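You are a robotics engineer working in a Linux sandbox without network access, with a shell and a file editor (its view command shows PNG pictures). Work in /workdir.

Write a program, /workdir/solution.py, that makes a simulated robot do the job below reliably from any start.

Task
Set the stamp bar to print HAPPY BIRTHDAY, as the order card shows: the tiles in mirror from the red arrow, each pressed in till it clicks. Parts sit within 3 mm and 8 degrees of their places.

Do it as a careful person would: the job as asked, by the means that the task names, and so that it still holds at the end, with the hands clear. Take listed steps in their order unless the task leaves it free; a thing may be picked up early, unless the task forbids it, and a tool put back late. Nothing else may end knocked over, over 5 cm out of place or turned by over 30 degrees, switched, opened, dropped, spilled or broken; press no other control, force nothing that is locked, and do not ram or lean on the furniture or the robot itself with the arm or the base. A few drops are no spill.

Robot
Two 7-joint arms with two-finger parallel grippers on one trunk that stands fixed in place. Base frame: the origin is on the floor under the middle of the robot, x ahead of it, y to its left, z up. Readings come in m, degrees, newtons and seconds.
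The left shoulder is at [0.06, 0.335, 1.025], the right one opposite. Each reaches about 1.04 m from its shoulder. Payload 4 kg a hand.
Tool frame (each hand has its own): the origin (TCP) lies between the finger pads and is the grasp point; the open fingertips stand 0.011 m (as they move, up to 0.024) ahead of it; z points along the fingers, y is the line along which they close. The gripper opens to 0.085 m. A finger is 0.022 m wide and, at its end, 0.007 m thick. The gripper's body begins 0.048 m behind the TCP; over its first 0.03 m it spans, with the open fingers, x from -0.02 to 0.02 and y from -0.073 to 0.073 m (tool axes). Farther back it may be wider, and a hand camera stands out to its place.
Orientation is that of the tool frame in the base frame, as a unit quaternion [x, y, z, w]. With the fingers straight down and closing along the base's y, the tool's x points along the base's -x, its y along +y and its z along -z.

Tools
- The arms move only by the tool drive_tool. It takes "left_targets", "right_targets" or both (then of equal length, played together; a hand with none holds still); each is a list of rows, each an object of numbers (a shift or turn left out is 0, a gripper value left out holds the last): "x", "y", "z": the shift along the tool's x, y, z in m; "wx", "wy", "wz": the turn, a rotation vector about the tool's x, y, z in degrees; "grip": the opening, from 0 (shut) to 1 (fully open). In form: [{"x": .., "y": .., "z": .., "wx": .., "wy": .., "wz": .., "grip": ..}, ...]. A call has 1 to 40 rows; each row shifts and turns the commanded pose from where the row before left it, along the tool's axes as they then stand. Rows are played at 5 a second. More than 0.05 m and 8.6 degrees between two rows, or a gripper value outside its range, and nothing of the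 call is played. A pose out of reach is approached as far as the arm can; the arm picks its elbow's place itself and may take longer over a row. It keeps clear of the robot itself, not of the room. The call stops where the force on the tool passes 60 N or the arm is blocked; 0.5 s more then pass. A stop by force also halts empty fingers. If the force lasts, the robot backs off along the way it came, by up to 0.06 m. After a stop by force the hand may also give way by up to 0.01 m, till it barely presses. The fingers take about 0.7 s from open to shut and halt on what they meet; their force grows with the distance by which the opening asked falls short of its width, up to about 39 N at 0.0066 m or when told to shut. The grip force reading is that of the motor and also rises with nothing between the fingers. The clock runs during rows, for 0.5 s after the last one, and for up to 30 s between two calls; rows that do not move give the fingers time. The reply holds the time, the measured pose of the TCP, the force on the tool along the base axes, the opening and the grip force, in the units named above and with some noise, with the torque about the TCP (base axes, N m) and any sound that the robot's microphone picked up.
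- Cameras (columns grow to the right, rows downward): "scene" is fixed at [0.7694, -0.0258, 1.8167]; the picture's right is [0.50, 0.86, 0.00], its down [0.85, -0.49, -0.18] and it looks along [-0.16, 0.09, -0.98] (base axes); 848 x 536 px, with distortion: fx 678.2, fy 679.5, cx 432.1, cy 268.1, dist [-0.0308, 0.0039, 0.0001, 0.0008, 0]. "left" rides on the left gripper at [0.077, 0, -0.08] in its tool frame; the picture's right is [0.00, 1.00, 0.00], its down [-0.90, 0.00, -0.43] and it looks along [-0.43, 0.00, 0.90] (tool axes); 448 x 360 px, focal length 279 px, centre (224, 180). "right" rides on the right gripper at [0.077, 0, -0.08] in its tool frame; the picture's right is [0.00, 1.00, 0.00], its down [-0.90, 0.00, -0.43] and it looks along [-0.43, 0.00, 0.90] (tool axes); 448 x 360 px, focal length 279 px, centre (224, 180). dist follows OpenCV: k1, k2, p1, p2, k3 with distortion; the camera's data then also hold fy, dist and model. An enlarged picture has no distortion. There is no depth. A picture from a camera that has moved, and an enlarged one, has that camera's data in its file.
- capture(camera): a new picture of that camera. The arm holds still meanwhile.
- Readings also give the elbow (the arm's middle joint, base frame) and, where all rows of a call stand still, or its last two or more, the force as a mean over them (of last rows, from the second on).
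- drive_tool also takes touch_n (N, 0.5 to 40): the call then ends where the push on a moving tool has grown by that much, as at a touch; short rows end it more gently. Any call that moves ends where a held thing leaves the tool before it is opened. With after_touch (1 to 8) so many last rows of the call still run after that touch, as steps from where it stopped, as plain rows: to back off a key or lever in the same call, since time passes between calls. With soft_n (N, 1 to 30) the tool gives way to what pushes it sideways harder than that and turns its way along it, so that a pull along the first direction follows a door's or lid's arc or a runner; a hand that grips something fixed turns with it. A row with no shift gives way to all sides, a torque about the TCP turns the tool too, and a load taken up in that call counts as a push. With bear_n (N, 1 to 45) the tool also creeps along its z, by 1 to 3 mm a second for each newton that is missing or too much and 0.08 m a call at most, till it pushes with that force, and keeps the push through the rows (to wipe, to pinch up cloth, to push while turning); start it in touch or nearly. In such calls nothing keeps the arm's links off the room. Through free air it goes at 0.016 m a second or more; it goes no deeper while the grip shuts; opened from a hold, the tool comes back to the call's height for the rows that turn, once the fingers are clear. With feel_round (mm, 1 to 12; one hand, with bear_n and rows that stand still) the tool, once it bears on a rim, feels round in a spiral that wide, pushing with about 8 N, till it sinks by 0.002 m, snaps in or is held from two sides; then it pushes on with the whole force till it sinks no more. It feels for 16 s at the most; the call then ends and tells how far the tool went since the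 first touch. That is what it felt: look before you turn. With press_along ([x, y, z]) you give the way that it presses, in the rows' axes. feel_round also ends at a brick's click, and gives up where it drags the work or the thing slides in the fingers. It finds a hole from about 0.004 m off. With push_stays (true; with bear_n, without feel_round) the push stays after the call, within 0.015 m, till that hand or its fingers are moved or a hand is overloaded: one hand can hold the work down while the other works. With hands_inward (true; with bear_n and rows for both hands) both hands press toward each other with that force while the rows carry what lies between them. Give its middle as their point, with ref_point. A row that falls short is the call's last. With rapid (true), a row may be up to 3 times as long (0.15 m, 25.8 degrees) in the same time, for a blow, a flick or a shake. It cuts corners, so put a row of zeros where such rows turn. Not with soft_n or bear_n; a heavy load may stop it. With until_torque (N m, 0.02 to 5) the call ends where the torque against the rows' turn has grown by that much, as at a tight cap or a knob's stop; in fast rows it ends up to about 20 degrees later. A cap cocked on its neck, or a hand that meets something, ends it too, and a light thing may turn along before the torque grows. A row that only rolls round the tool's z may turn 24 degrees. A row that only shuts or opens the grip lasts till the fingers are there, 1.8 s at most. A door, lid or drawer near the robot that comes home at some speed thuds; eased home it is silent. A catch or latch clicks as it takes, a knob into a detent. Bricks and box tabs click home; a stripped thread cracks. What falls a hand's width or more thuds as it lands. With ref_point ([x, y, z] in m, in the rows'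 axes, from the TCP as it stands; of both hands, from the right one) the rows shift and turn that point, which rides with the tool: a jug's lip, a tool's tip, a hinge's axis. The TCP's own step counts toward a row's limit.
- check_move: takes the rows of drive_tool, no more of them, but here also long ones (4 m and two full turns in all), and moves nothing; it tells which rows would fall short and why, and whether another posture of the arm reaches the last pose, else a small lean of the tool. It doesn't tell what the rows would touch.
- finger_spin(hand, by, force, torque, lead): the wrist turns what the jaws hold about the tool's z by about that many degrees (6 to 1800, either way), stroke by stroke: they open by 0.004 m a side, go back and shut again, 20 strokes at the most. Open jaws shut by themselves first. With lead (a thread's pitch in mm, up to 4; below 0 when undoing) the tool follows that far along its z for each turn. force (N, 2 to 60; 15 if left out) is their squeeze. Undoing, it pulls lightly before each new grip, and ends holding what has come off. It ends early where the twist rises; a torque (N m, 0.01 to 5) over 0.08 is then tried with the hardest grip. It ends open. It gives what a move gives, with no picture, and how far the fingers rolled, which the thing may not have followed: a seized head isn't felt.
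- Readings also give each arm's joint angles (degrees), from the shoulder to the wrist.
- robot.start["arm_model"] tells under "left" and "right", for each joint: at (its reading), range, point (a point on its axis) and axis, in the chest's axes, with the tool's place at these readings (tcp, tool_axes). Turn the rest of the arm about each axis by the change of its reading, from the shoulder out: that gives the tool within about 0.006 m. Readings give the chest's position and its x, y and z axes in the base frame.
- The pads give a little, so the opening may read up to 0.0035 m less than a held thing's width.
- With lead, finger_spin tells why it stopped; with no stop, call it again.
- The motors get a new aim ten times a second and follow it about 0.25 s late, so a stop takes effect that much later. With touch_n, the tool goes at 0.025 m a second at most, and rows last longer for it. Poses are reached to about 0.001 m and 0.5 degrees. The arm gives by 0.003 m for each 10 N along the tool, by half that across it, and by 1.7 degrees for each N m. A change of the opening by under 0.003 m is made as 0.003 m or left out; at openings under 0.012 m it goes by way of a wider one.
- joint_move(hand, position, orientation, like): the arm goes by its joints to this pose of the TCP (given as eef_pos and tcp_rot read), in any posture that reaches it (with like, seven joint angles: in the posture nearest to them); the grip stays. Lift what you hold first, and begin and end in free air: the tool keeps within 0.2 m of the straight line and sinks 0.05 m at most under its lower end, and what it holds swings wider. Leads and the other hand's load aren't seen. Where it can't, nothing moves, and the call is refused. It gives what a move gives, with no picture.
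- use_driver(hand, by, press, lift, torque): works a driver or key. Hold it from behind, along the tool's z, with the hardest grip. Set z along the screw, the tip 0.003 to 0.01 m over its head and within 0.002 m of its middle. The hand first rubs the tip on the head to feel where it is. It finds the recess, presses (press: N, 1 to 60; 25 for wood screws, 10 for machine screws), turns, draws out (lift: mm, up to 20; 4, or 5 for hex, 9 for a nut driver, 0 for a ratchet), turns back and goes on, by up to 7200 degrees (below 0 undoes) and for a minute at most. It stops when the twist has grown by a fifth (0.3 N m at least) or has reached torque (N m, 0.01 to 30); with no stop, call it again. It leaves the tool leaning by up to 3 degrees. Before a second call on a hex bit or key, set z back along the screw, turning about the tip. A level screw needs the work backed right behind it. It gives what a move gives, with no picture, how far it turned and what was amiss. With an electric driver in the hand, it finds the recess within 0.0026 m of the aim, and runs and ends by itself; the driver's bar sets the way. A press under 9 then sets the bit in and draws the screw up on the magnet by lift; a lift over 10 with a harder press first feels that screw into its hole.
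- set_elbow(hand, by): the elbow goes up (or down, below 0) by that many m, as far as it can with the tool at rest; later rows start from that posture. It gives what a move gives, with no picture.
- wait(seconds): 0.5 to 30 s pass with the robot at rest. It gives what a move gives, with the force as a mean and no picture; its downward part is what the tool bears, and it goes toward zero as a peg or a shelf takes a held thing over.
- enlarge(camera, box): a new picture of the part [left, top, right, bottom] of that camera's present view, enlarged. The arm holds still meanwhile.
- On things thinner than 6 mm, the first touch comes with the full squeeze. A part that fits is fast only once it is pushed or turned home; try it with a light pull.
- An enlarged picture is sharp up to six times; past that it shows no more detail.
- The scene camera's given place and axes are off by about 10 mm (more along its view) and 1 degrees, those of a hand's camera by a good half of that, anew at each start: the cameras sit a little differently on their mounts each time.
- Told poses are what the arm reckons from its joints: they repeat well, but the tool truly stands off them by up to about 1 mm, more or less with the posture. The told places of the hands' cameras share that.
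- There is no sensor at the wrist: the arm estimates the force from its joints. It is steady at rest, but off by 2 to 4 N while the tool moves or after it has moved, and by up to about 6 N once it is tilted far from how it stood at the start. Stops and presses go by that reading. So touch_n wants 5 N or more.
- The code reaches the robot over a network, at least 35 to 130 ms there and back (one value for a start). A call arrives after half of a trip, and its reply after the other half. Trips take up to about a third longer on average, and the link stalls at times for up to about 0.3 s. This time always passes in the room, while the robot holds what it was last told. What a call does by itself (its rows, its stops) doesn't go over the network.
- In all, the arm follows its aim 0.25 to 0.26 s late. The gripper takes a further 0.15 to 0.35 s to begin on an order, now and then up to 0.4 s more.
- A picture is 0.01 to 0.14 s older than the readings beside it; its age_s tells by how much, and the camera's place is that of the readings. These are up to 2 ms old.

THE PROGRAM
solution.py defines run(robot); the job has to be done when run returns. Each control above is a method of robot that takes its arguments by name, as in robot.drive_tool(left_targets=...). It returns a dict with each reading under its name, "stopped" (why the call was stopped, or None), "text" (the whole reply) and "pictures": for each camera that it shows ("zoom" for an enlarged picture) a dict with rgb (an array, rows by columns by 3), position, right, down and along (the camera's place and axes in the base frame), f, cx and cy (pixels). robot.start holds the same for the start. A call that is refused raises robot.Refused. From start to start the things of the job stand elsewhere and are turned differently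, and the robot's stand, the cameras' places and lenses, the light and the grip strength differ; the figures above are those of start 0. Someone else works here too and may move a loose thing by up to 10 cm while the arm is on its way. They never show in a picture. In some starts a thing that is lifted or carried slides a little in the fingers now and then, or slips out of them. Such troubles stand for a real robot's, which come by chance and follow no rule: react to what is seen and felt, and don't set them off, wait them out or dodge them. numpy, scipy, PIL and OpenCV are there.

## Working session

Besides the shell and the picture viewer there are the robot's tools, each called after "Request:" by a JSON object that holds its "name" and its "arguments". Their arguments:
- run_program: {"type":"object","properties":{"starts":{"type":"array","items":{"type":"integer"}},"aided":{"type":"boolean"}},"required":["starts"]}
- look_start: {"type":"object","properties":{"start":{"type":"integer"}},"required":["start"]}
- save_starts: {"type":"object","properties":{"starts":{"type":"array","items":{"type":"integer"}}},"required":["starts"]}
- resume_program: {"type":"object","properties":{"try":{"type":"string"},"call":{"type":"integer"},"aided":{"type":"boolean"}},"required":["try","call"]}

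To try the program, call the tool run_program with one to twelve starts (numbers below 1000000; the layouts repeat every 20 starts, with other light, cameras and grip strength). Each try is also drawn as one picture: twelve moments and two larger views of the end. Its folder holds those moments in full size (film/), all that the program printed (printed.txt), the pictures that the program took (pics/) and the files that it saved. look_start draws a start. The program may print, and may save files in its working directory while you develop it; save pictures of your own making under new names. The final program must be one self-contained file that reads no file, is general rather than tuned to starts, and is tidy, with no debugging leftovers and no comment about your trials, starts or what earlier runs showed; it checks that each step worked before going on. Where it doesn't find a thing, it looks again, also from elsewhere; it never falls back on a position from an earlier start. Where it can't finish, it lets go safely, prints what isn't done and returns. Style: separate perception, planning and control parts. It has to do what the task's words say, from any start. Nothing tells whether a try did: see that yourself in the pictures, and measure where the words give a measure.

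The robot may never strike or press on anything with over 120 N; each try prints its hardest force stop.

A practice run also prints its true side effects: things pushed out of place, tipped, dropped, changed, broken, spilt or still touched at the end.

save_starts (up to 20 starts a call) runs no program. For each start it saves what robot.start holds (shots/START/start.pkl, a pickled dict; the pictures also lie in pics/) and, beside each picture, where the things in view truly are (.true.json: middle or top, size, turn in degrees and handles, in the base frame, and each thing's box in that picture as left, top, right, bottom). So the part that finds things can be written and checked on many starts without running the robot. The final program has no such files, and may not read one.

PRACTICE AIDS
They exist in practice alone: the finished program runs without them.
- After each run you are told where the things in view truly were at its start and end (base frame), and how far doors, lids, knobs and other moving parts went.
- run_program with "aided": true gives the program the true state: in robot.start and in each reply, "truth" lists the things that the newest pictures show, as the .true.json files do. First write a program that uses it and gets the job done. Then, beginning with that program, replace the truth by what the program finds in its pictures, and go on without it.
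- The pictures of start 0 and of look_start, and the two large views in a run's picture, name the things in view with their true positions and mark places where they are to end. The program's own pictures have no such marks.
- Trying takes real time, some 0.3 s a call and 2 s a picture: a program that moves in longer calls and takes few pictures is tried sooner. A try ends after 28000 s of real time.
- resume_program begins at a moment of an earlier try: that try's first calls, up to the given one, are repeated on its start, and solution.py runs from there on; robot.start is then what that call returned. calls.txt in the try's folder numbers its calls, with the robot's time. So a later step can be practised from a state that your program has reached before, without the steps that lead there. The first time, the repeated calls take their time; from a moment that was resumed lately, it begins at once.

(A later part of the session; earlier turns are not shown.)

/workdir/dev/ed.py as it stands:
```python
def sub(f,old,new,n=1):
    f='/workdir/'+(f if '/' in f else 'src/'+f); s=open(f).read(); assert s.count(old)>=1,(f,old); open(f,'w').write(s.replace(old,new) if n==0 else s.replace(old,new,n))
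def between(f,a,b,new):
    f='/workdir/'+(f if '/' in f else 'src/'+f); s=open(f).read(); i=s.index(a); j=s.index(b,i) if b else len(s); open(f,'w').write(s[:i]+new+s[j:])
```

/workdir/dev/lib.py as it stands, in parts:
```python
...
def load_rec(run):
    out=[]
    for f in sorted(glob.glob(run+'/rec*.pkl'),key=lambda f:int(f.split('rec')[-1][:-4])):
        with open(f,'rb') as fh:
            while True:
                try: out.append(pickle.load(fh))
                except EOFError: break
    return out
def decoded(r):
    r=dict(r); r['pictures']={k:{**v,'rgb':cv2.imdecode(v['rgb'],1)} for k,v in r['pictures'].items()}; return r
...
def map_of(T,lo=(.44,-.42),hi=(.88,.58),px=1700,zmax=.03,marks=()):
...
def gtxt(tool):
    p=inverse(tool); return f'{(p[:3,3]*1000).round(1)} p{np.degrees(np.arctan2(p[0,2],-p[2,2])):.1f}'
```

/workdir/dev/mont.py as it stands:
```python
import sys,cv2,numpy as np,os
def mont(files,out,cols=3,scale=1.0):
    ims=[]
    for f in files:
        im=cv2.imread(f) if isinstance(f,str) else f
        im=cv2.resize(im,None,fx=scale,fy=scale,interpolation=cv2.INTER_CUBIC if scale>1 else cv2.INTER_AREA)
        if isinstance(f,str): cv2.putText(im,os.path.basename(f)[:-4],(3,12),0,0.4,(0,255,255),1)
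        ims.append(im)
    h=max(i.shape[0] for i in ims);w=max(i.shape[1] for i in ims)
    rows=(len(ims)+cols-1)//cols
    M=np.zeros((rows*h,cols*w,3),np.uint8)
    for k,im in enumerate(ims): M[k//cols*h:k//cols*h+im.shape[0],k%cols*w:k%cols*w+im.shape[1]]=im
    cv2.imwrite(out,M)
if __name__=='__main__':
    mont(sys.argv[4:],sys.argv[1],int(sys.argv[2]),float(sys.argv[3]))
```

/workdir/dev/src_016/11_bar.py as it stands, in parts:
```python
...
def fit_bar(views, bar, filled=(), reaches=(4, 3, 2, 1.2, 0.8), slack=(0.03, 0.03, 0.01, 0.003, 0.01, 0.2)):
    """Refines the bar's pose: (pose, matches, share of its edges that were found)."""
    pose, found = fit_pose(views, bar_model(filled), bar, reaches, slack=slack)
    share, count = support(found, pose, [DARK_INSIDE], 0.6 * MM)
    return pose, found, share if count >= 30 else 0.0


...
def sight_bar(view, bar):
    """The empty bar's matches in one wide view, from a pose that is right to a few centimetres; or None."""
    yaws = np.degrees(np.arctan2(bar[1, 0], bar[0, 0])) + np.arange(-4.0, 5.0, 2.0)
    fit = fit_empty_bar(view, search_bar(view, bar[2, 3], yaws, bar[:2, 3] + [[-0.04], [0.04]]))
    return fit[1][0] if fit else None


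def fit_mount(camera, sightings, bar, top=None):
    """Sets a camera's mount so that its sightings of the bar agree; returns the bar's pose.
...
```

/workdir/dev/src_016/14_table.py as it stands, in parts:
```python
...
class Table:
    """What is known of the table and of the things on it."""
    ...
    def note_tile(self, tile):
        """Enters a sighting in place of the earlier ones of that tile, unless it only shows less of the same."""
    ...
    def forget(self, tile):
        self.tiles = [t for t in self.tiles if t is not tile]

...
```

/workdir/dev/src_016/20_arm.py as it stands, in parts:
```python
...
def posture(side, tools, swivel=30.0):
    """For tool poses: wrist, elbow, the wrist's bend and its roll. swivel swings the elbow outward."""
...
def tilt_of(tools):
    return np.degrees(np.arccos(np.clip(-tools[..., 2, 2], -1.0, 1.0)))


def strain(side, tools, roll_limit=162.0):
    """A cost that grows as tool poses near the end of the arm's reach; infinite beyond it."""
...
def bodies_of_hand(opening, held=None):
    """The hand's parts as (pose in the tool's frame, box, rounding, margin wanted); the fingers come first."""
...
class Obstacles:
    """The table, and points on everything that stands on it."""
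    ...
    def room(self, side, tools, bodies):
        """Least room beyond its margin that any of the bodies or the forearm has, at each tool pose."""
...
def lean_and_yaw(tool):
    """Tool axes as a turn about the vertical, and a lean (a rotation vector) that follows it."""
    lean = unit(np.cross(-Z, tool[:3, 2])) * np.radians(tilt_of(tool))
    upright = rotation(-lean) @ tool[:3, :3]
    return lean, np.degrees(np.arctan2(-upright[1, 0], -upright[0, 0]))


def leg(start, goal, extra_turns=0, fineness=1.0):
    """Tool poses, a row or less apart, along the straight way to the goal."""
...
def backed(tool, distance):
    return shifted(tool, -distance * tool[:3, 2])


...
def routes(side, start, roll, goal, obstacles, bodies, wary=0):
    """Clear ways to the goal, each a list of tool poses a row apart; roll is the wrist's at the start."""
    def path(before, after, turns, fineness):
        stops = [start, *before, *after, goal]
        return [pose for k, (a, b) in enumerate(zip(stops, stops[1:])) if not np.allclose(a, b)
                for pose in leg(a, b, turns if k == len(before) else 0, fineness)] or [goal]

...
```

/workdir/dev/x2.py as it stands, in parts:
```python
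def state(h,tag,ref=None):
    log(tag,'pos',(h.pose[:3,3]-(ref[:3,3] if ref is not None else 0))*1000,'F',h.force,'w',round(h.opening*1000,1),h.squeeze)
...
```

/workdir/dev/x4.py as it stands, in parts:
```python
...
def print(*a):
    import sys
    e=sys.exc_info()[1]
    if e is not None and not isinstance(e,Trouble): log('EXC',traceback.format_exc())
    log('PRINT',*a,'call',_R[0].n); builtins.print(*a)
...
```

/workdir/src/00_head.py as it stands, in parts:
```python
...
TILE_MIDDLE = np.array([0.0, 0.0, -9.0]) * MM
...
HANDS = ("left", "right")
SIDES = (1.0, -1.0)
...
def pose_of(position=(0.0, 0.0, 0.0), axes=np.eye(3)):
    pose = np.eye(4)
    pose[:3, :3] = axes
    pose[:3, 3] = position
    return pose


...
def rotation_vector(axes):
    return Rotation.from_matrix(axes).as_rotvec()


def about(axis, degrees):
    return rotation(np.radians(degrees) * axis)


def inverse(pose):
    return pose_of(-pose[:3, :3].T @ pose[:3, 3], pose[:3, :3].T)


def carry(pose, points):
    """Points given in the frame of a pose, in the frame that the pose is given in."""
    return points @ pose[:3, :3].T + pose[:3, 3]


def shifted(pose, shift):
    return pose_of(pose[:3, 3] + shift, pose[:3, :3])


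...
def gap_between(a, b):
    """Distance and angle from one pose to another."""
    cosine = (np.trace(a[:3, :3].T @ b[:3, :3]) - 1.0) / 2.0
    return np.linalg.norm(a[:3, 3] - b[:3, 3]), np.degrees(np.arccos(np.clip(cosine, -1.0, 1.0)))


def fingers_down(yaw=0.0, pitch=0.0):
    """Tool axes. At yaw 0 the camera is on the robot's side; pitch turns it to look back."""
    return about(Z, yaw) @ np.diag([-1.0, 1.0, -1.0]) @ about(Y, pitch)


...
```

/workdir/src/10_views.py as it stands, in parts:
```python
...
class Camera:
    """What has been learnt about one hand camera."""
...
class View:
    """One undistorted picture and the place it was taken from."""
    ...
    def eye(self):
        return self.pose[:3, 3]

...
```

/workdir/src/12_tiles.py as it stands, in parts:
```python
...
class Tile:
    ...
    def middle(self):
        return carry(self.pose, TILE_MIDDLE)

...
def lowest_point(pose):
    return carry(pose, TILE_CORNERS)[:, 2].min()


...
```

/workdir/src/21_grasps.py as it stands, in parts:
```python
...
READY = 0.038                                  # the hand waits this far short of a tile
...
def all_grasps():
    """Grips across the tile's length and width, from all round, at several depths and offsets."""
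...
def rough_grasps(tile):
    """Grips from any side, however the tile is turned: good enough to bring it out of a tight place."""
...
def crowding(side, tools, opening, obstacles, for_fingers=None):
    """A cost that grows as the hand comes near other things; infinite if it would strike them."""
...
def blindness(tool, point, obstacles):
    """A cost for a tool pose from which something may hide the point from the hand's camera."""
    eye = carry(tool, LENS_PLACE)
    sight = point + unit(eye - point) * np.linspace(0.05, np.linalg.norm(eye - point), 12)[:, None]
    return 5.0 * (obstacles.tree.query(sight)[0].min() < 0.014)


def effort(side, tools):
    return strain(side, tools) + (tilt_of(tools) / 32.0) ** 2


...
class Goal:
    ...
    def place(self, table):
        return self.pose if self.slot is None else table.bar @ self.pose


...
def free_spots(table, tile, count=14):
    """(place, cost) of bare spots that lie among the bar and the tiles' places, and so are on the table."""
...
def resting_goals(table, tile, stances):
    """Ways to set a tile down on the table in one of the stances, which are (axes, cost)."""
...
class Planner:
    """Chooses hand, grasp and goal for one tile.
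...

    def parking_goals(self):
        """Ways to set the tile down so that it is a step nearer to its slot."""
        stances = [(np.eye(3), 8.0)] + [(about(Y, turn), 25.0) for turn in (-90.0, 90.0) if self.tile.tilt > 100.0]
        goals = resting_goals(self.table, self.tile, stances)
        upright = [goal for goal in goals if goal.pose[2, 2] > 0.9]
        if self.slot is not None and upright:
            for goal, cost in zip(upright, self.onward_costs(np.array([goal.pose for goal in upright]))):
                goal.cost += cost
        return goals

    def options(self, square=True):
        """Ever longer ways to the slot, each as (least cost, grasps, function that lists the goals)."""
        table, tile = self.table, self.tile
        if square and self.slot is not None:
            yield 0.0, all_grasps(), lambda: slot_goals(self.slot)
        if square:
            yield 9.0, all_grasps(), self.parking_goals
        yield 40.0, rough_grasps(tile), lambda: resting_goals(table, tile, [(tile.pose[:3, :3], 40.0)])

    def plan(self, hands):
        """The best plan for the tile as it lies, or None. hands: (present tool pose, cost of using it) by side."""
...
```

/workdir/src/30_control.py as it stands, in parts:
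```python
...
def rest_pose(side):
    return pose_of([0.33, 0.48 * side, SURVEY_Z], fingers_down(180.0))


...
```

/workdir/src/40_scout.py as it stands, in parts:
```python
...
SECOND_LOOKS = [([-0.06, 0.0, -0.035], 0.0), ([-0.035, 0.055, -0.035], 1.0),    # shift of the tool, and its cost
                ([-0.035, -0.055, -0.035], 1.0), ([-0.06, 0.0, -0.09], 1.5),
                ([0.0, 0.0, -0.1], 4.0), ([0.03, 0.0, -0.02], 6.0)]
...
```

```bash
cd /workdir && cat > dev/t.py <<'E'
exec(open('/workdir/dev/lib.py').read())
rec=load_rec('runs/018_start18'); last=None
for n,(name,kw,r) in enumerate(rec):
    for t in r.get('truth') or []:
        if 'bar' in str(t.get('name')):
            m=np.round(t.get('middle') or t.get('top') or [v for k,v in t.items() if isinstance(v,list) and len(v)==3][0],3).tolist()
            if last is None: print(t)
            if m!=last: print(n,name,r.get('t'),m); last=m
for n in range(66,106):
    name,kw,r=rec[n]
    if name=='drive_tool': print(n,r['t'],[np.round(r[h+'_eef_pos'],3).tolist() for h in HANDS],r['stopped'],r.get('heard'))
E
python dev/t.py | cut -c1-220
```

```text
{'name': 'stamp bar', 'centre': [0.618, 0.04, 0.769], 'size': [0.345, 0.046, 0.019], 'yaw': -92.0, 'tilt': 0, 'foot_top_z': [0.76, 0.779]}
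0 start 0.0 [0.618, 0.04, 0.769]
70 drive_tool 92.2 [0.59, 0.053, 0.769]
67 90.1 [[0.621, 0.059, 0.933], [0.329, -0.481, 1.102]] None None
70 92.2 [[0.618, 0.052, 0.828], [0.329, -0.48, 1.102]] None None
73 96.4 [[0.331, 0.481, 1.1], [0.329, -0.48, 1.102]] None None
75 100.9 [[0.332, 0.481, 1.1], [0.565, 0.115, 0.931]] None None
78 104.7 [[0.332, 0.481, 1.1], [0.615, 0.059, 0.912]] None None
81 110.5 [[0.332, 0.481, 1.1], [0.592, -0.026, 0.945]] None None
84 120.2 [[0.332, 0.481, 1.1], [0.555, 0.05, 0.987]] None None
87 123.6 [[0.332, 0.481, 1.1], [0.608, -0.017, 0.992]] None None
90 130.5 [[0.332, 0.481, 1.1], [0.567, 0.068, 0.985]] None None
93 134.8 [[0.332, 0.481, 1.1], [0.571, 0.094, 0.986]] None None
96 138.2 [[0.332, 0.481, 1.1], [0.611, 0.055, 0.984]] None None
99 145.5 [[0.332, 0.481, 1.1], [0.604, -0.018, 1.013]] None None
102 147.9 [[0.332, 0.481, 1.1], [0.604, 0.042, 0.84]] None None
104 150.6 [[0.331, 0.481, 1.1], [0.604, 0.042, 0.803]] stopped in row 1 (right hand): the force on the tool changed by as much as was asked; the commanded pose now lies on the row's line, as far along as the tool got Non
105 152.0 [[0.332, 0.481, 1.1], [0.603, 0.043, 0.853]] None None
```

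```bash
cd /workdir && cat > dev/t.py <<'E'
exec(open('/workdir/dev/lib.py').read())
for run in sorted(glob.glob('runs/01[78]_*')):
    if not os.path.exists(run+'/state.pkl'): continue
    st=pickle.load(open(run+'/state.pkl','rb')); rec=load_rec(run)[:130]
    touches=[n for n,(a,kw,r) in enumerate(rec) if kw.get('touch_n')==6.0][:2]
    out=[run[-11:]]
    for h,c,n,lo in zip(HANDS,st['cams'],touches,[touches[0]-13,touches[0]+1]):
        cam=Camera(c[0].copy(),c[1])
        V=[View(decoded(r)['pictures']['zoom'],cam) for k,(a,kw,r) in enumerate(rec[:n]) if k>=lo and a=='enlarge' and kw['camera']==h]
        S=[s for v in V[:-1] if (s:=sight_bar(v,st['bar']))]
        cam.mount=np.eye(4); bar=fit_mount(cam,S,st['bar'])
        pose,found,share=fit_bar([V[-1]],bar); gap=gap_between(pose,bar)[0]
        top=st['bar'][:3,3]
        bar=fit_mount(cam,S+found,bar,top)
        d=inverse(c[0])@cam.mount
        out.append(f"{len(S)} gap {gap*1000:.1f} sh {share:.2f} d{(d[:3,3]*1000).round(1)} {np.degrees(np.linalg.norm(rotation_vector(d[:3,:3]))):.2f}")
    print(*out)
E
python dev/t.py
```

```text
017_start15 3 gap 0.9 sh 1.00 d[-0.1  0.1  1. ] 0.11 4 gap 0.7 sh 0.99 d[-0.1 -0.4  0. ] 0.11
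017_start17 3 gap 1.2 sh 0.99 d[ 0.5 -0.   0.2] 0.12 3 gap 0.4 sh 0.99 d[ 0.1 -0.2  0.1] 0.07
017_start22 3 gap 2.6 sh 1.00 d[0.7 0.5 0.6] 0.27 3 gap 1.1 sh 1.00 d[-0.3  0.6 -0.1] 0.17
017_start23 3 gap 1.1 sh 0.99 d[ 0.3  0.2 -0.7] 0.11 3 gap 0.6 sh 0.99 d[-0.2  0.1  0.1] 0.06
017_start27 4 gap 0.3 sh 0.99 d[ 0.5 -0.4  0.4] 0.18 3 gap 1.5 sh 0.99 d[ 0.1 -0.1  0.1] 0.03
017_start28 3 gap 2.1 sh 0.99 d[ 0.2 -0.5  0.6] 0.09 3 gap 0.4 sh 1.00 d[-0.2  0.   0.1] 0.08
018_start19 3 gap 0.5 sh 0.99 d[0.5 0.3 0.2] 0.17 3 gap 0.5 sh 1.00 d[ 0.1 -0.   0. ] 0.06
018_start20 3 gap 0.7 sh 0.99 d[-0.2  0.2  0.1] 0.16 3 gap 0.3 sh 0.99 d[-0.7  0.6  0.1] 0.23
018_start21 3 gap 0.4 sh 0.99 d[-0.5 -0.2  0.2] 0.13 3 gap 2.2 sh 0.99 d[-0.3  0.   0.1] 0.13
018_start26 3 gap 0.6 sh 0.99 d[-0.   0.1 -0.2] 0.01 3 gap 0.4 sh 1.00 d[-0.2  0.4 -0. ] 0.12
018_start30 3 gap 0.7 sh 1.00 d[ 0.  -0.   0.4] 0.14 3 gap 1.7 sh 0.99 d[0.1 0.  0.1] 0.04
```

```bash
cd /workdir && grep -B7 -A4 'shut to' runs/018_start26/log.txt | cut -c1-150; echo; awk '/ADVANCE 12/{p=1} p' runs/018_start19/log.txt | grep -v -E '  bar |  #.*touch|wriggle|press|in hand' | cut -c1-175 | awk '!/would fall short/ || c++<3' | head -48
```

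```text
[435]   # 272 40.0 ['heard: snap']
[435]   press 272 [-0.6  0.2 -0.9] clicks 6
[438]   bar 275 [-0.3  0.2 -0. ]
[438] ADVANCE 6 B call 275
[438]  plan B:1.11[0.49  0.009 0.778]y100t0 side -1 cost 1.0 slot [-2.5  0.  16.5] p0 w27 tilt 0/0 cpu 0.1
[445]  examined B:1.15[0.488 0.009 0.773]y100t1 call 281
[445]  plan B:1.15[0.488 0.009 0.773]y100t1 side -1 cost 3.5 slot [-2.5  0.  18.5] p0 w27 tilt 1/0 cpu 0.3
[452] PRINT slot 7 (B): the fingers shut to 0.0 mm call 286
[482]  looked over [0.488 0.009 0.773] (180, 160, 200) call 302 HIRTMVEYALDB
[482] ADVANCE 6 B call 302
[482]  plan B:1.16[0.526 0.01  0.771]y102t1 side -1 cost 10.7 PARK [ 0.596 -0.3  ] [ 3.6  0.  15. ] p10 w20 tilt 10/10 cpu 1.6
[489]  examined B:1.18[0.526 0.01  0.772]y102t1 call 308

[1050] ADVANCE 12 A call 686
[1050]  plan A:1.15[0.673 0.272 0.773]y-31t1 side 1 cost 21.2 PARK [0.512 0.012] [ 5.   0.  18.8] p50 w27 tilt 50/50 cpu 7.4
[1050] PRINT slot 13 (A): the left hand finds no way call 686
[1050] ADVANCE 12 A call 686
[1050]  plan A:1.15[0.673 0.272 0.773]y-31t1 side 1 cost 33.2 PARK [0.512 0.012] [ 5.   0.  18.8] p50 w27 tilt 50/50 cpu 6.4
[1050] PRINT slot 13 (A): the left hand finds no way call 686
[1050] ADVANCE 12 A call 686
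[1050]  plan A:1.15[0.673 0.272 0.773]y-31t1 side 1 cost 45.2 PARK [0.512 0.012] [ 5.   0.  18.8] p50 w27 tilt 50/50 cpu 10.6
[1050] PRINT slot 13 (A): the left hand finds no way call 686
[1050] ADVANCE 12 A call 686
[1050]  plan A:1.15[0.673 0.272 0.773]y-31t1 side 1 cost 49.9 PARK [0.512 0.012] ROUGH tilt 48/48 cpu 12.6
[1087]  examined A:1.14[0.674 0.272 0.771]y-31t0 call 692
[1087]  plan A:1.14[0.674 0.272 0.771]y-31t0 side 1 cost 50.7 PARK [0.512 0.012] ROUGH tilt 48/48 cpu 12.7
[1105]  picked [ 4.8  0.4 17.2] p48 w32 0.0269
[1114]  put down A:1.14[0.513 0.013 0.773]y30t0
[1114] ADVANCE 12 A call 702
[1114]  plan A:1.14[0.513 0.013 0.773]y30t0 side 1 cost 0.5 slot [ 2.5  0.  14.5] p0 w27 tilt 0/0 cpu 0.1
[1124]  examined A:1.11[0.515 0.016 0.773]y48t0 call 708
[1124]  plan A:1.11[0.515 0.016 0.773]y48t0 side 1 cost 0.7 slot [ 2.5  0.  14.5] p0 w27 tilt 0/0 cpu 0.0
[1131]  picked [ 2.5  0.  14.6] p-0 w27 0.0269
[1145]   # 724 40.0 ['heard: snap']
[1147] ADVANCE 13 Y call 727
[1147]  plan Y:0.85[0.498 0.181 0.779]y-99t27 side -1 cost 1.7 slot [-1.3  0.  14.2] p10 w27 tilt 20/10 cpu 0.1
[1147]  plan Y:1.17[ 0.502 -0.133  0.772]y-152t8 side 1 cost 0.6 slot [ 2.5  0.  14.5] p0 w27 tilt 8/0 cpu 0.0
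[1153]  examined Y:1.16[ 0.494 -0.133  0.772]y-157t8 call 733
[1153]  plan Y:1.16[ 0.494 -0.133  0.772]y-157t8 side 1 cost 0.5 slot [ 2.5  0.  14.5] p0 w27 tilt 8/0 cpu 0.1
[1158]  picked [ 2.9  0.  14.6] p0 w27 0.0269
[1170]   # 746 40.0 ['heard: snap']
[1179] PROOF 759 {0: -0.1, 1: -0.2, 2: -0.1, 3: -0.1, 4: -0.1, 5: -0.3, 6: 0.0, 7: -0.2, 9: -0.1, 10: -0.1, 11: -0.2, 12: -0.2, 13: -0.2}
[1179] ADVANCE 8 R call 759
[1179]  plan None:0.95[ 0.528 -0.379  0.771]y122t90 side -1 cost 32.5 PARK [0.512 0.204] [ 6.6  0.  20.7] p50 w27 tilt 40/50 cpu 3.5
[1193]  examined R:1.09[ 0.529 -0.38   0.771]y151t90 call 767
[1193]  plan R:1.09[ 0.529 -0.38   0.771]y151t90 side -1 cost 19.7 PARK [0.512 0.012] [ 6.9  0.  21.9] p60 w27 tilt 30/60 cpu 3.6
[1202]  picked [ 6.5  0.  21.1] p60 w27 0.0269
[1213]  put down R:1.09[0.513 0.012 0.773]y120t0
[1213] ADVANCE 8 R call 778
[1213]  plan R:1.09[0.513 0.012 0.773]y120t0 side -1 cost 1.6 slot [ 0.   0.  18.5] p0 w27 tilt 0/0 cpu 0.1
[1223]  examined R:1.13[0.512 0.013 0.773]y120t1 call 784
[1223]  plan R:1.13[0.512 0.013 0.773]y120t1 side -1 cost 1.6 slot [ 0.   0.  18.5] p0 w27 tilt 1/0 cpu 0.1
[1228]  picked [ 0.2 -0.  18.2] p-0 w27 0.0269
[1242]   # 797 40.0 ['heard: snap']
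[1251] PROOF 810 {0: -0.4, 1: -0.3, 2: -0.3, 3: -0.2, 4: -0.4, 5: -0.4, 6: -0.1, 7: -0.5, 8: -0.3, 9: -0.3, 10: -0.2, 11: -0.0, 12: -0.2, 13: -0.1}
[1256] END real 1788 cpu 414
```

```bash
cd /workdir && awk -F'[][]' '($2>=390 && $2<=700) || ($2>=735 && $2<=930)' runs/018_start19/log.txt | grep -E 'ADVANCE|examined|put down|picked|PRINT|plan' | awk '/plan/{l=$0; next} /picked/{print l} /put down|PRINT|examined/{print}' | cut -c1-140; cat dev/restore.py | head -40
```

```text
[397] PRINT slot 6 (*): the tile has left the fingers call 268
[451]  examined None:0.90[ 0.533 -0.137  0.771]y-1t173 call 298
[451]  plan None:0.90[ 0.533 -0.137  0.771]y-1t173 side -1 cost 41.4 PARK [ 0.656 -0.048] ROUGH tilt 0/0 cpu 4.1
[472]  put down None:0.90[ 0.656 -0.048  0.772]y179t173
[480]  examined None:0.91[ 0.658 -0.048  0.77 ]y-1t178 call 314
[480]  plan None:0.91[ 0.658 -0.048  0.77 ]y-1t178 side -1 cost 44.2 PARK [0.5   0.012] [ 4.2  0.  28. ] p140 w27 tilt 39/50 cpu 3.0
[498] PRINT slot 6 (*): the tile has left the fingers call 324
[538]  examined None:0.97[0.618 0.026 0.769]y105t90 call 347
[538]  plan None:0.97[0.618 0.026 0.769]y105t90 side -1 cost 48.3 PARK [0.5   0.012] ROUGH tilt 6/6 cpu 3.9
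[558]  put down None:0.97[0.51  0.014 0.771]y-84t90
[569]  examined *:1.12[0.51  0.015 0.773]y55t90 call 363
[569]  plan *:1.12[0.51  0.015 0.773]y55t90 side -1 cost 14.9 PARK [0.512 0.012] [ 6.6  0.  20.7] p50 w27 tilt 40/50 cpu 3.6
[597]  put down *:1.12[0.512 0.012 0.773]y-60t0
[604]  examined *:1.13[0.511 0.013 0.773]y-59t2 call 386
[604]  plan *:1.13[0.511 0.013 0.773]y-59t2 side -1 cost 0.3 slot [ 2.5  0.  14.5] p0 w27 tilt 2/0 cpu 0.0
[635]  examined B:1.15[0.643 0.161 0.771]y-59t1 call 410
[635]  plan B:1.15[0.643 0.161 0.771]y-59t1 side 1 cost 10.1 PARK [ 0.656 -0.048] [-2.2  0.  14.9] p-20 w20 tilt 20/20 cpu 1.1
[649]  put down B:1.15[ 0.655 -0.049  0.772]y-90t0
[661]  examined B:1.17[ 0.657 -0.049  0.771]y-90t1 call 429
[661]  plan B:1.17[ 0.657 -0.049  0.771]y-90t1 side -1 cost 0.6 slot [-2.5  0.  14.5] p0 w27 tilt 1/0 cpu 0.1
[685]  examined B:1.15[0.582 0.015 0.784]y-91t0 call 451
[700]  examined I:1.16[0.457 0.2   0.771]y-163t1 call 464
[736] PRINT slot 9 (R): the tile has left the fingers call 493
[768]  examined None:0.92[ 0.636 -0.052  0.771]y16t178 call 511
[768]  plan None:0.92[ 0.636 -0.052  0.771]y16t178 side -1 cost 48.2 PARK [ 0.656 -0.096] ROUGH tilt 0/0 cpu 9.6
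[790]  put down None:0.92[ 0.657 -0.095  0.771]y16t178
[801]  examined None:0.91[ 0.656 -0.096  0.771]y13t179 call 527
[801]  plan None:0.91[ 0.656 -0.096  0.771]y13t179 side -1 cost 51.1 PARK [0.644 0.012] ROUGH tilt 0/0 cpu 4.8
[818]  put down None:0.91[0.644 0.012 0.771]y13t179
[828]  examined None:0.90[0.644 0.012 0.77 ]y12t179 call 543
[828]  plan None:0.90[0.644 0.012 0.77 ]y12t179 side -1 cost 54.3 PARK [ 0.668 -0.192] ROUGH tilt 0/0 cpu 6.0
[846]  put down None:0.90[ 0.669 -0.192  0.77 ]y12t179
[858]  examined None:0.92[ 0.669 -0.192  0.771]y12t178 call 559
[858]  plan None:0.92[ 0.669 -0.192  0.771]y12t178 side -1 cost 53.2 PARK [ 0.656 -0.048] ROUGH tilt 0/0 cpu 6.3
[876]  put down None:0.92[ 0.657 -0.049  0.771]y12t178
[893]  examined None:0.96[ 0.656 -0.048  0.771]y12t179 call 577
[893]  plan None:0.96[ 0.656 -0.048  0.771]y12t179 side 1 cost 53.6 PARK [0.512 0.012] ROUGH tilt 6/6 cpu 5.3
[913]  put down None:0.96[0.512 0.012 0.773]y12t179
def restore(setter,path):
    d=pickle.load(open(path,'rb')); T=setter.table
    T.bar,T.z,T.cloud,T.filled=d['bar'],d['z'],d['cloud'],set(d['filled'])
    for h,(m,c) in zip(setter.arms.hands,d['cams']): h.camera.mount,h.camera.cast=m,c
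    for p,l,q in d['tiles']: T.note_tile(Tile(p,l,q))
    return T
def setter_for(robot):
    robot.start=dict(robot.start); robot.start['pictures']={h:robot.enlarge(camera=h,box=[0,0,448,360])['pictures']['zoom'] for h in HANDS}
    return Setter(robot)
```

```bash
cd /workdir && cat src/20_arm.py | sed -n '/^class Obstacles/,$p'
```

```text
class Obstacles:
    """The table, and points on everything that stands on it."""

    def __init__(self, table, without=None, with_bar=True):
        known, rough = table.known_points(without, with_bar), table.cloud[table.cloud[:, 2] > table.z + 7 * MM]
        rough = rough[~without.touches(rough)] if without else rough
        heights = rough[:, 2] - table.z
        rough[heights < 0.016, 2] = np.minimum(rough[heights < 0.016, 2], table.z + 0.012)
        doubt = np.select([heights < 0.016, heights < 0.045], [7 * MM, 4 * MM], 0.0)    # stereo swells low things
        self.points, self.doubt = np.vstack([known, rough]), np.append(np.zeros(len(known)), doubt)
        self.floor, self.tree = table.z, cKDTree(self.points)

    def gaps(self, poses, box, rounding):
        """Least distance to a rounded box at each of the poses, as far as that is of interest."""
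        gaps = (poses[:, 2, :3] @ corners(box).T).min(axis=1) + poses[:, 2, 3] - self.floor
        middles = poses[:, :3, :3] @ box.mean(axis=0) + poses[:, :3, 3]
        radius = np.linalg.norm(box[1] - box[0]) / 2.0 + rounding + FAR + 0.01
        for k, near in enumerate(self.tree.query_ball_point(middles, radius)):
            if near:
                local = (self.points[near] - poses[k, :3, 3]) @ poses[k, :3, :3]
                gaps[k] = min(gaps[k], (box_distance(box, local) + self.doubt[near]).min())
        return gaps - rounding

    def room(self, side, tools, bodies):
        """Least room beyond its margin that any of the bodies or the forearm has, at each tool pose."""
        tools = np.reshape(tools, (-1, 4, 4))
        rooms = [self.gaps(tools @ pose, box, rounding) - margin for pose, box, rounding, margin in bodies]
        for swivel in (10.0, 60.0):
            wrist, elbow, _, _ = posture(side, tools, swivel)
            forearm = wrist + np.linspace(0.1, 1.0, 8)[:, None, None] * (elbow - wrist)
            rooms.append(self.tree.query(forearm, distance_upper_bound=0.1)[0].min(axis=0) - 0.055)
        return np.minimum(np.min(rooms, axis=0), FAR)


def lean_and_yaw(tool):
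    """Tool axes as a turn about the vertical, and a lean (a rotation vector) that follows it."""
    lean = unit(np.cross(-Z, tool[:3, 2])) * np.radians(tilt_of(tool))
    upright = rotation(-lean) @ tool[:3, :3]
    return lean, np.degrees(np.arctan2(-upright[1, 0], -upright[0, 0]))


def leg(start, goal, extra_turns=0, fineness=1.0):
    """Tool poses, a row or less apart, along the straight way to the goal."""
    (lean, yaw), (last_lean, last_yaw) = lean_and_yaw(start), lean_and_yaw(goal)
    turn = (last_yaw - yaw + 180.0) % 360.0 - 180.0 + 360.0 * extra_turns
    shift = goal[:3, 3] - start[:3, 3]
    swing = np.degrees(np.linalg.norm(last_lean - lean))
    sweep = np.sqrt(turn ** 2 + swing ** 2 + abs(turn) * swing * np.linalg.norm(last_lean + lean) / 2.0)
    count = max(1, int(np.ceil(fineness * max(np.linalg.norm(shift) / ROW_SHIFT, sweep / ROW_TURN))))
    return [pose_of(start[:3, 3] + s * shift, rotation(lean + s * (last_lean - lean)) @ fingers_down(yaw + s * turn))
            for s in np.arange(1, count + 1) / count]


def backed(tool, distance):
    return shifted(tool, -distance * tool[:3, 2])


def via_points(start, goal, floor, wary):
    """Ever more roundabout ways: each as the poses before its main leg and those after it.

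    The first wary of them, the lowest, are left out for all but short moves.
    """
    def raised(tool, z):
        return shifted(tool, max(z - tool[2, 3], 0.0) * Z)

    heights = floor + np.array([0.085, 0.11, 0.14, 0.18, 0.23, 0.28, 0.33])
    plain = [([], [])] + [([raised(start, height)], [raised(goal, height)]) for height in heights]
    yield from plain[min(wary, 6) if gap_between(start, goal)[0] > 0.1 else 0:]
    chance = np.random.default_rng(0)
    for _ in range(150):
        ends = []
        for tool in (start, goal):
            near = backed(tool, chance.uniform(0.0, 0.1))
            place = near[:3, 3] + chance.uniform([-0.16, -0.12, 0.0], [0.04, 0.12, 0.14])
            ends.append([near, pose_of(place, fingers_down(lean_and_yaw(tool)[1]))][:chance.integers(3)])
        yield ends[0], ends[1][::-1]


def routes(side, start, roll, goal, obstacles, bodies, wary=0):
    """Clear ways to the goal, each a list of tool poses a row apart; roll is the wrist's at the start."""
    def path(before, after, turns, fineness):
        stops = [start, *before, *after, goal]
        return [pose for k, (a, b) in enumerate(zip(stops, stops[1:])) if not np.allclose(a, b)
                for pose in leg(a, b, turns if k == len(before) else 0, fineness)] or [goal]

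    def reachable(tools):
        rolls = np.unwrap([roll, *posture(side, tools)[3]], period=360.0)
        stuck = ~np.isfinite(strain(side, np.array([start, *tools]), np.inf))
        return (np.abs(rolls).max() < max(172.0, np.abs(rolls[:2]).max() + 4.0) and abs(rolls[-1]) < 180.0
                and not stuck[np.argmin(stuck):].any())

    ends = obstacles.room(side, [start, goal], bodies)
    for before, after in via_points(start, goal, obstacles.floor, wary):
        for turns in (0, -1, 1):
            if reachable(np.array(path(before, after, turns, 1.0))):
                tools = np.array(path(before, after, turns, 3.0))
                apart = np.linalg.norm(tools[:, None, :3, 3] - [start[:3, 3], goal[:3, 3]], axis=2)
                wanted = np.minimum((ends + 0.2 * apart).min(axis=1) - 1.5 * MM, TRAVEL_ROOM)
                if (obstacles.room(side, tools, bodies) >= wanted).all():
                    yield path(before, after, turns, 1.0)
                break
```

```bash
cd /workdir && cat > dev/t.py <<'E'
exec(open('/workdir/dev/lib.py').read())
def table_of(path):
    d=pickle.load(open(path,'rb')); T=Table(); T.bar,T.z,T.cloud,T.filled=d['bar'],d['z'],d['cloud'],set(d['filled'])
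    s=pickle.load(open(os.path.dirname(path)+'/state.pkl','rb')); T.ground=[Tile(p,l,q).middle[:2] for p,l,q in s['tiles'] if Tile(p,l,q).sure]
    for p,l,q in d['tiles']: T.note_tile(Tile(p,l,q))
    return T
def lying(T,xy,axes):
    pose=pose_of([0,0,0],axes); pose=shifted(pose,np.append(xy-carry(pose,TILE_MIDDLE)[:2],T.z-lowest_point(pose))); return pose
def ptxt(p,t,T): return p and f'side {p.side:.0f} cost {p.cost:.1f} {"slot" if p.goal.slot is not None else p.goal.pose[:2,3].round(2)} {gtxt(p.grasp.tool) if p.grasp.square else "ROUGH"} tilt {tilt_of(t.pose@p.grasp.tool):.0f}/{tilt_of(p.goal.place(T)@p.grasp.tool):.0f} goalcost {p.goal.cost:.1f}'
E
cat dev/t.py | tail -n +2 >> dev/lib.py; cat > dev/t.py <<'E'
exec(open('/workdir/dev/lib.py').read())
T=table_of('runs/018_start19/state493.pkl')
print([(s.round(2).tolist(),round(float(c),1)) for s,c in free_spots(T,None)])
o=Planner.options
Planner.options=lambda s,square=True:list(o(s,square))[:-1]
hands={s:(rest_pose(s),0) for s in SIDES}
for xy,yaw in [((.636,-.052),16),((.656,-.096),13),((.644,.012),12),((.669,-.192),12),((.656,-.048),12),((.512,.012),12),((.656,-.048),60),((.656,-.048),100),((.512,.012),60),((.512,.012),100)]:
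    t=Tile(lying(T,np.array(xy),about(Z,yaw)@about(X,180)),None,.9); T.note_tile(t); c=time.time()
    p=Planner(T,t,None).plan(hands); print(xy,yaw,ptxt(p,t,T),round(time.time()-c,1)); T.forget(t)
cv2.imwrite('dev/m.png',map_of(T,lo=(.38,-.5),hi=(.85,.55),px=1100,zmax=.1,marks=[s for s,_ in free_spots(T,None)]))
E
python dev/t.py; sed -n '1,/^class Obstacles/p' src/20_arm.py
```

```text
[([0.66, -0.05], 0.6), ([0.51, 0.01], 0.6), ([0.66, -0.1], 1.1), ([0.64, 0.01], 1.4), ([0.67, -0.19], 1.6), ([0.52, -0.37], 2.0), ([0.64, -0.14], 2.1), ([0.64, 0.06], 2.1), ([0.45, -0.16], 3.1), ([0.5, 0.16], 3.6), ([0.67, -0.24], 3.8), ([0.49, 0.11], 3.8), ([0.6, 0.43], 3.8), ([0.49, 0.05], 4.0)]
(0.636, -0.052) 16 None 7.1
(0.656, -0.096) 13 side 1 cost 43.8 [0.51 0.01] [ 1.1  0.  27.9] p150.0 tilt 30/60 goalcost 25.6 4.7
(0.644, 0.012) 12 side 1 cost 45.2 [0.51 0.01] [ 1.1  0.  29.9] p150.0 tilt 30/60 goalcost 25.6 5.6
(0.669, -0.192) 12 side -1 cost 42.3 [0.51 0.01] [ 2.3  0.  29.6] p140.0 tilt 40/50 goalcost 25.6 4.1
(0.656, -0.048) 12 side -1 cost 42.2 [0.51 0.01] [ 2.3  0.  29.6] p140.0 tilt 40/50 goalcost 25.6 4.6
(0.512, 0.012) 12 side -1 cost 35.1 [0.51 0.01] [ 2.3  0.  29.6] p140.0 tilt 40/50 goalcost 25.6 3.6
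(0.656, -0.048) 60 side 1 cost 39.7 [0.51 0.01] [ 1.1  0.  29.9] p150.0 tilt 30/60 goalcost 25.6 3.5
(0.656, -0.048) 100 side 1 cost 42.3 [0.51 0.01] [ 1.1  0.  27.9] p150.0 tilt 30/60 goalcost 25.6 5.4
(0.512, 0.012) 60 side 1 cost 35.2 [0.51 0.01] [ 2.3  0.  29.6] p140.0 tilt 40/50 goalcost 25.6 4.2
(0.512, 0.012) 100 side -1 cost 35.6 [0.51 0.01] [ 2.3  0.  29.6] p140.0 tilt 40/50 goalcost 25.6 4.6
# =============================================================================
# Planning: where an arm reaches and where it has room
# =============================================================================

SHOULDER = np.array([0.06, 0.335, 1.025])      # the left one
UPPER_ARM, FOREARM, WRIST_TO_TCP = 0.421, 0.314, 0.310
ROW_SHIFT, ROW_TURN = 0.046, 8.0
TRAVEL_ROOM = 0.020                            # kept on the way, beyond each part's own margin
FAR = 0.03                                     # more room than this is of no interest


def posture(side, tools, swivel=30.0):
    """For tool poses: wrist, elbow, the wrist's bend and its roll. swivel swings the elbow outward."""
    shoulder = SHOULDER * [1.0, side, 1.0]
    wrist = tools[..., :3, 3] - WRIST_TO_TCP * tools[..., :3, 2]
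    span = np.linalg.norm(wrist - shoulder, axis=-1, keepdims=True)
    line = (wrist - shoulder) / span
    up = unit(Z - line * line[..., 2:])
    swing = np.cos(np.radians(swivel)) * up + np.sin(np.radians(swivel)) * side * np.cross(up, line)
    along = np.minimum((span ** 2 + UPPER_ARM ** 2 - FOREARM ** 2) / (2.0 * span), UPPER_ARM)
    elbow = shoulder + along * line + np.sqrt(UPPER_ARM ** 2 - along ** 2) * swing
    x, y, z = np.einsum("...i,...ij->j...", unit(wrist - elbow), tools[..., :3, :3])
    return wrist, elbow, np.degrees(np.arccos(np.clip(z, -1.0, 1.0))), np.degrees(np.arctan2(-y, x))


def tilt_of(tools):
    return np.degrees(np.arccos(np.clip(-tools[..., 2, 2], -1.0, 1.0)))


def strain(side, tools, roll_limit=162.0):
    """A cost that grows as tool poses near the end of the arm's reach; infinite beyond it."""
    wrist, _, bend, roll = posture(side, tools)
    span = np.linalg.norm(wrist - SHOULDER * [1.0, side, 1.0], axis=-1)
    spare = np.stack([(0.728 - span) / 0.035, (span - 0.30) / 0.06, (113.0 - bend) / 8.0, (bend - 18.0) / 20.0,
                      (roll_limit - np.abs(roll)) / 20.0, (wrist[..., 0] - 0.17) / 0.06,
                      (0.45 + side * wrist[..., 1]) / 0.1, (64.0 - tilt_of(tools)) / 5.0])
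    return np.where(spare.min(axis=0) > 0.0, 3.0 * (np.clip(1.0 - spare, 0.0, 1.0) ** 2).sum(axis=0), np.inf)


def bodies_of_hand(opening, held=None):
    """The hand's parts as (pose in the tool's frame, box, rounding, margin wanted); the fingers come first."""
    half = opening / 2.0 / MM
    rows = []
    for way in (1.0, -1.0):
        rows += [([-8.5, way * (half + 2.5), -16], [8.5, way * (half + 4.5), 21], 2.5, 0),
                 ([-7.5, way * half, -20], [7.5, way * (half + 13), 16], 0, 0)]
    rows += [([-15, -half - 33, -50], [15, half + 33, -18], 0, 4),          # knuckles
             ([-20, -68, -95], [20, 68, -48], 0, 6),                        # palm
             ([30, -22, -125], [100, 22, -72], 0, 8),                       # camera
             ([-55, -16, -127], [-30, 16, -78], 0, 8),
             ([30, -47, -171], [76, 47, -137], 0, 8),
             ([0, 0, -290], [0, 0, -115], 42, 8),                           # wrist
             ([0, 0, -310], [0, 0, -310], 56, 8)]
    bodies = [(np.eye(4), np.sort([a, b], axis=0) * MM, rounding * MM, margin * MM) for a, b, rounding, margin in rows]
    return bodies + [(held, box, 0.0, 0.0) for box in (TILE_BODY, TILE_FOOT) if held is not None]


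class Obstacles:
```

View /workdir/dev/m.png

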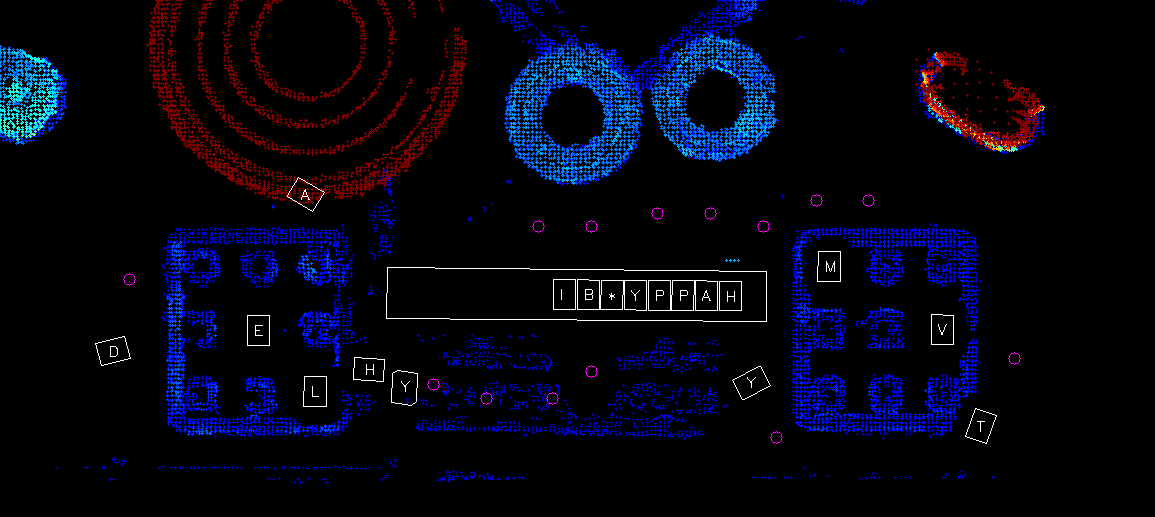

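```bash
cd /workdir && cat > dev/e.py <<'E'
exec(open('/workdir/dev/ed.py').read())
f='21_grasps.py'
between(f,'    def parking_goals(self):','        upright = [goal','''    def stances(self):
        """(axes, cost) of the ways to lie that the tile may be turned to."""
        return [(np.eye(3), 8.0)] + [(about(Y, turn), 14.0) for turn in (-90.0, 90.0) if self.tile.tilt > 100.0]

    def refuges(self):
        """Ways to set the tile down as it lies; the better a hand can turn it from there, the cheaper."""
        goals = resting_goals(self.table, self.tile, [(self.tile.pose[:3, :3], 40.0)])
        tools = np.array([grasp.tool for grasp in all_grasps() if grasp.cost == 0.0])
        turned = np.array([pose_of(axes=axes) for axes, _ in self.stances()])[:, None] @ tools
        tools = tools[((tilt_of(turned) < 61.0) & (turned[..., 2, 0] > -0.01)).any(axis=0)]
        for goal in goals:
            goal.cost += min(20.0, *(effort(side, goal.pose @ tools).min() for side in SIDES))
        return goals

    def parking_goals(self):
        """Ways to set the tile down so that it is a step nearer to its slot."""
        goals = resting_goals(self.table, self.tile, self.stances())
''')
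sub(f,'''        table, tile = self.table, self.tile
        if square and self.slot''','''        if square and self.slot''')
sub(f,'''rough_grasps(tile), lambda: resting_goals(table, tile, [(tile.pose[:3, :3], 40.0)])''','rough_grasps(self.tile), self.refuges')
E
python dev/e.py; cat > dev/t.py <<'E'
exec(open('/workdir/dev/lib.py').read())
T=table_of('runs/018_start19/state686.pkl')
rec=load_rec('runs/018_start19'); r=[x for x in rec[:687] if 'left_eef_pos' in x[2]][-1][2]
P={s:pose_of(r[h+'_eef_pos'],Rotation.from_quat(r[h+'_tcp_rot']).as_matrix()) for s,h in zip(SIDES,HANDS)}
t=[t for t in T.tiles if t.letter=='A'][0]
p=Planner(T,t,12).plan({s:(P[s],0) for s in SIDES}); print(ptxt(p,t,T),P[1][:3,3],P[-1][:3,3],r['left_joint angles'])
O=Obstacles(T); ready=backed(t.pose@p.grasp.tool,READY); B=bodies_of_hand(p.grasp.opening)
print('ready',ready[:3,3],ready[:3,2],posture(1,ready)[2:],strain(1,ready),O.room(1,ready,B))
for shift,c in SECOND_LOOKS:
    a=ready@pose_of(shift); print(shift,strain(1,a),crowding(1,[a],p.grasp.opening,O),blindness(a,t.middle,O),O.room(1,a,B),
      len(list(itertools.islice(routes(1,P[1],r['left_joint angles'][6],a,O,B),3))),len(list(itertools.islice(routes(1,a,posture(1,a)[3],ready,O,B),3))))
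E
python dev/t.py
```

```text
side 1 cost 21.2 [0.51 0.01] [ 5.   0.  18.8] p50.0 tilt 50/50 goalcost 8.9 [0.5829 0.1257 0.8446] [ 0.3291 -0.4796  1.1017] [7.0, 47.7, -26.5, 77.6, 22.3, 59.4, -126.7]
ready [0.634  0.2965 0.8149] [ 0.6466 -0.401  -0.649 ] (np.float64(19.485699218160754), np.float64(-153.73447229978507)) 3.603578801961273 [0.0199]
[-0.06, 0.0, -0.035] 1.9210561575142897 inf 0.0 [-0.0027] 0 3
[-0.035, 0.055, -0.035] 2.4450192880308714 0.19993655870752616 0.0 [0.0151] 0 3
[-0.035, -0.055, -0.035] inf 0.006970091522691773 0.0 [0.0171] 0 3
[-0.06, 0.0, -0.09] 4.993993712081548 0.002330389141099876 0.0 [0.0186] 0 1
[0.0, 0.0, -0.1] inf 2.457684941331284e-05 0.0 [0.03] 0 3
[0.03, 0.0, -0.02] inf 0.30916799862276495 0.0 [0.0189] 0 3
```

```bash
cd /workdir && cat > dev/e.py <<'E'
exec(open('/workdir/dev/ed.py').read())
sub('20_arm.py','''            ends.append([near, pose_of(place, fingers_down(lean_and_yaw(tool)[1]))][:chance.integers(3)])
''','''            upright = fingers_down(lean_and_yaw(tool)[1] + chance.normal(0.0, 30.0))
            ends.append([near, pose_of(place, upright)][:chance.integers(3)])
''')
E
python dev/e.py; cat >> dev/t.py <<'E'
a=ready@pose_of(SECOND_LOOKS[1][0])
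for turns in (0,-1,1):
    path=np.array(leg(P[1],a,turns)); print(turns,np.unwrap(posture(1,path)[3],period=360).round()[::2],strain(1,path,np.inf).round(1)[::2],(O.room(1,path,B)*1000).round()[::2])
E
python dev/t.py
```

```text
side 1 cost 21.2 [0.51 0.01] [ 5.   0.  18.8] p50.0 tilt 50/50 goalcost 8.9 [0.5829 0.1257 0.8446] [ 0.3291 -0.4796  1.1017] [7.0, 47.7, -26.5, 77.6, 22.3, 59.4, -126.7]
ready [0.634  0.2965 0.8149] [ 0.6466 -0.401  -0.649 ] (np.float64(19.485699218160754), np.float64(-153.73447229978507)) 3.603578801961273 [0.0199]
[-0.06, 0.0, -0.035] 1.9210561575142897 inf 0.0 [-0.0027] 0 3
[-0.035, 0.055, -0.035] 2.4450192880308714 0.19993655870752616 0.0 [0.0151] 0 3
[-0.035, -0.055, -0.035] inf 0.006970091522691773 0.0 [0.0171] 0 3
[-0.06, 0.0, -0.09] 4.993993712081548 0.002330389141099876 0.0 [0.0186] 0 2
[0.0, 0.0, -0.1] inf 2.457684941331284e-05 0.0 [0.03] 0 3
[0.03, 0.0, -0.02] inf 0.30916799862276495 0.0 [0.0189] 0 3
0 [-129. -119. -109. -102. -100. -110. -134. -148. -147.] [0.  0.  0.  0.5 2.  inf inf 3.  2.4] [27. 26. 28. 22. 20. 28. 20. 18. 20.]
-1 [-127. -112.  -98.  -83.  -68.  -54.  -39.  -25.  -10.    4.   17.   31.   44.   57.   69.   80.   91.  100.  107.  113.  118.  122.  126.  132.  139.  148.  159.  170.
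  183.  196.  210.] [0.  0.  0.  0.  0.  0.  0.  0.  0.  0.  0.1 0.3 0.6 1.  1.4 2.  2.5 inf inf inf inf inf inf inf inf 3.1 2.8 2.6 2.5 2.4 2.4] [28. 27. 26. 26. 25. 23. 21. 22. 23. 25. 26. 23. 22. 21. 19. 20. 24. 28. 24. 20. 18. 20. 21. 17. 12. 10.  7.  7.  5.  9. 17.]
1 [-143. -159. -176. -193. -210. -228. -247. -268. -292. -321. -356. -392. -425. -452. -475. -494.] [0.  0.  0.  0.  0.  0.1 0.6 1.4 2.5 inf inf inf inf 2.9 2.5 2.4] [27. 25. 22. 22. 24. 27. 23. 21. 20. 20. 21. 21. 17. 15. 14. 15.]
```

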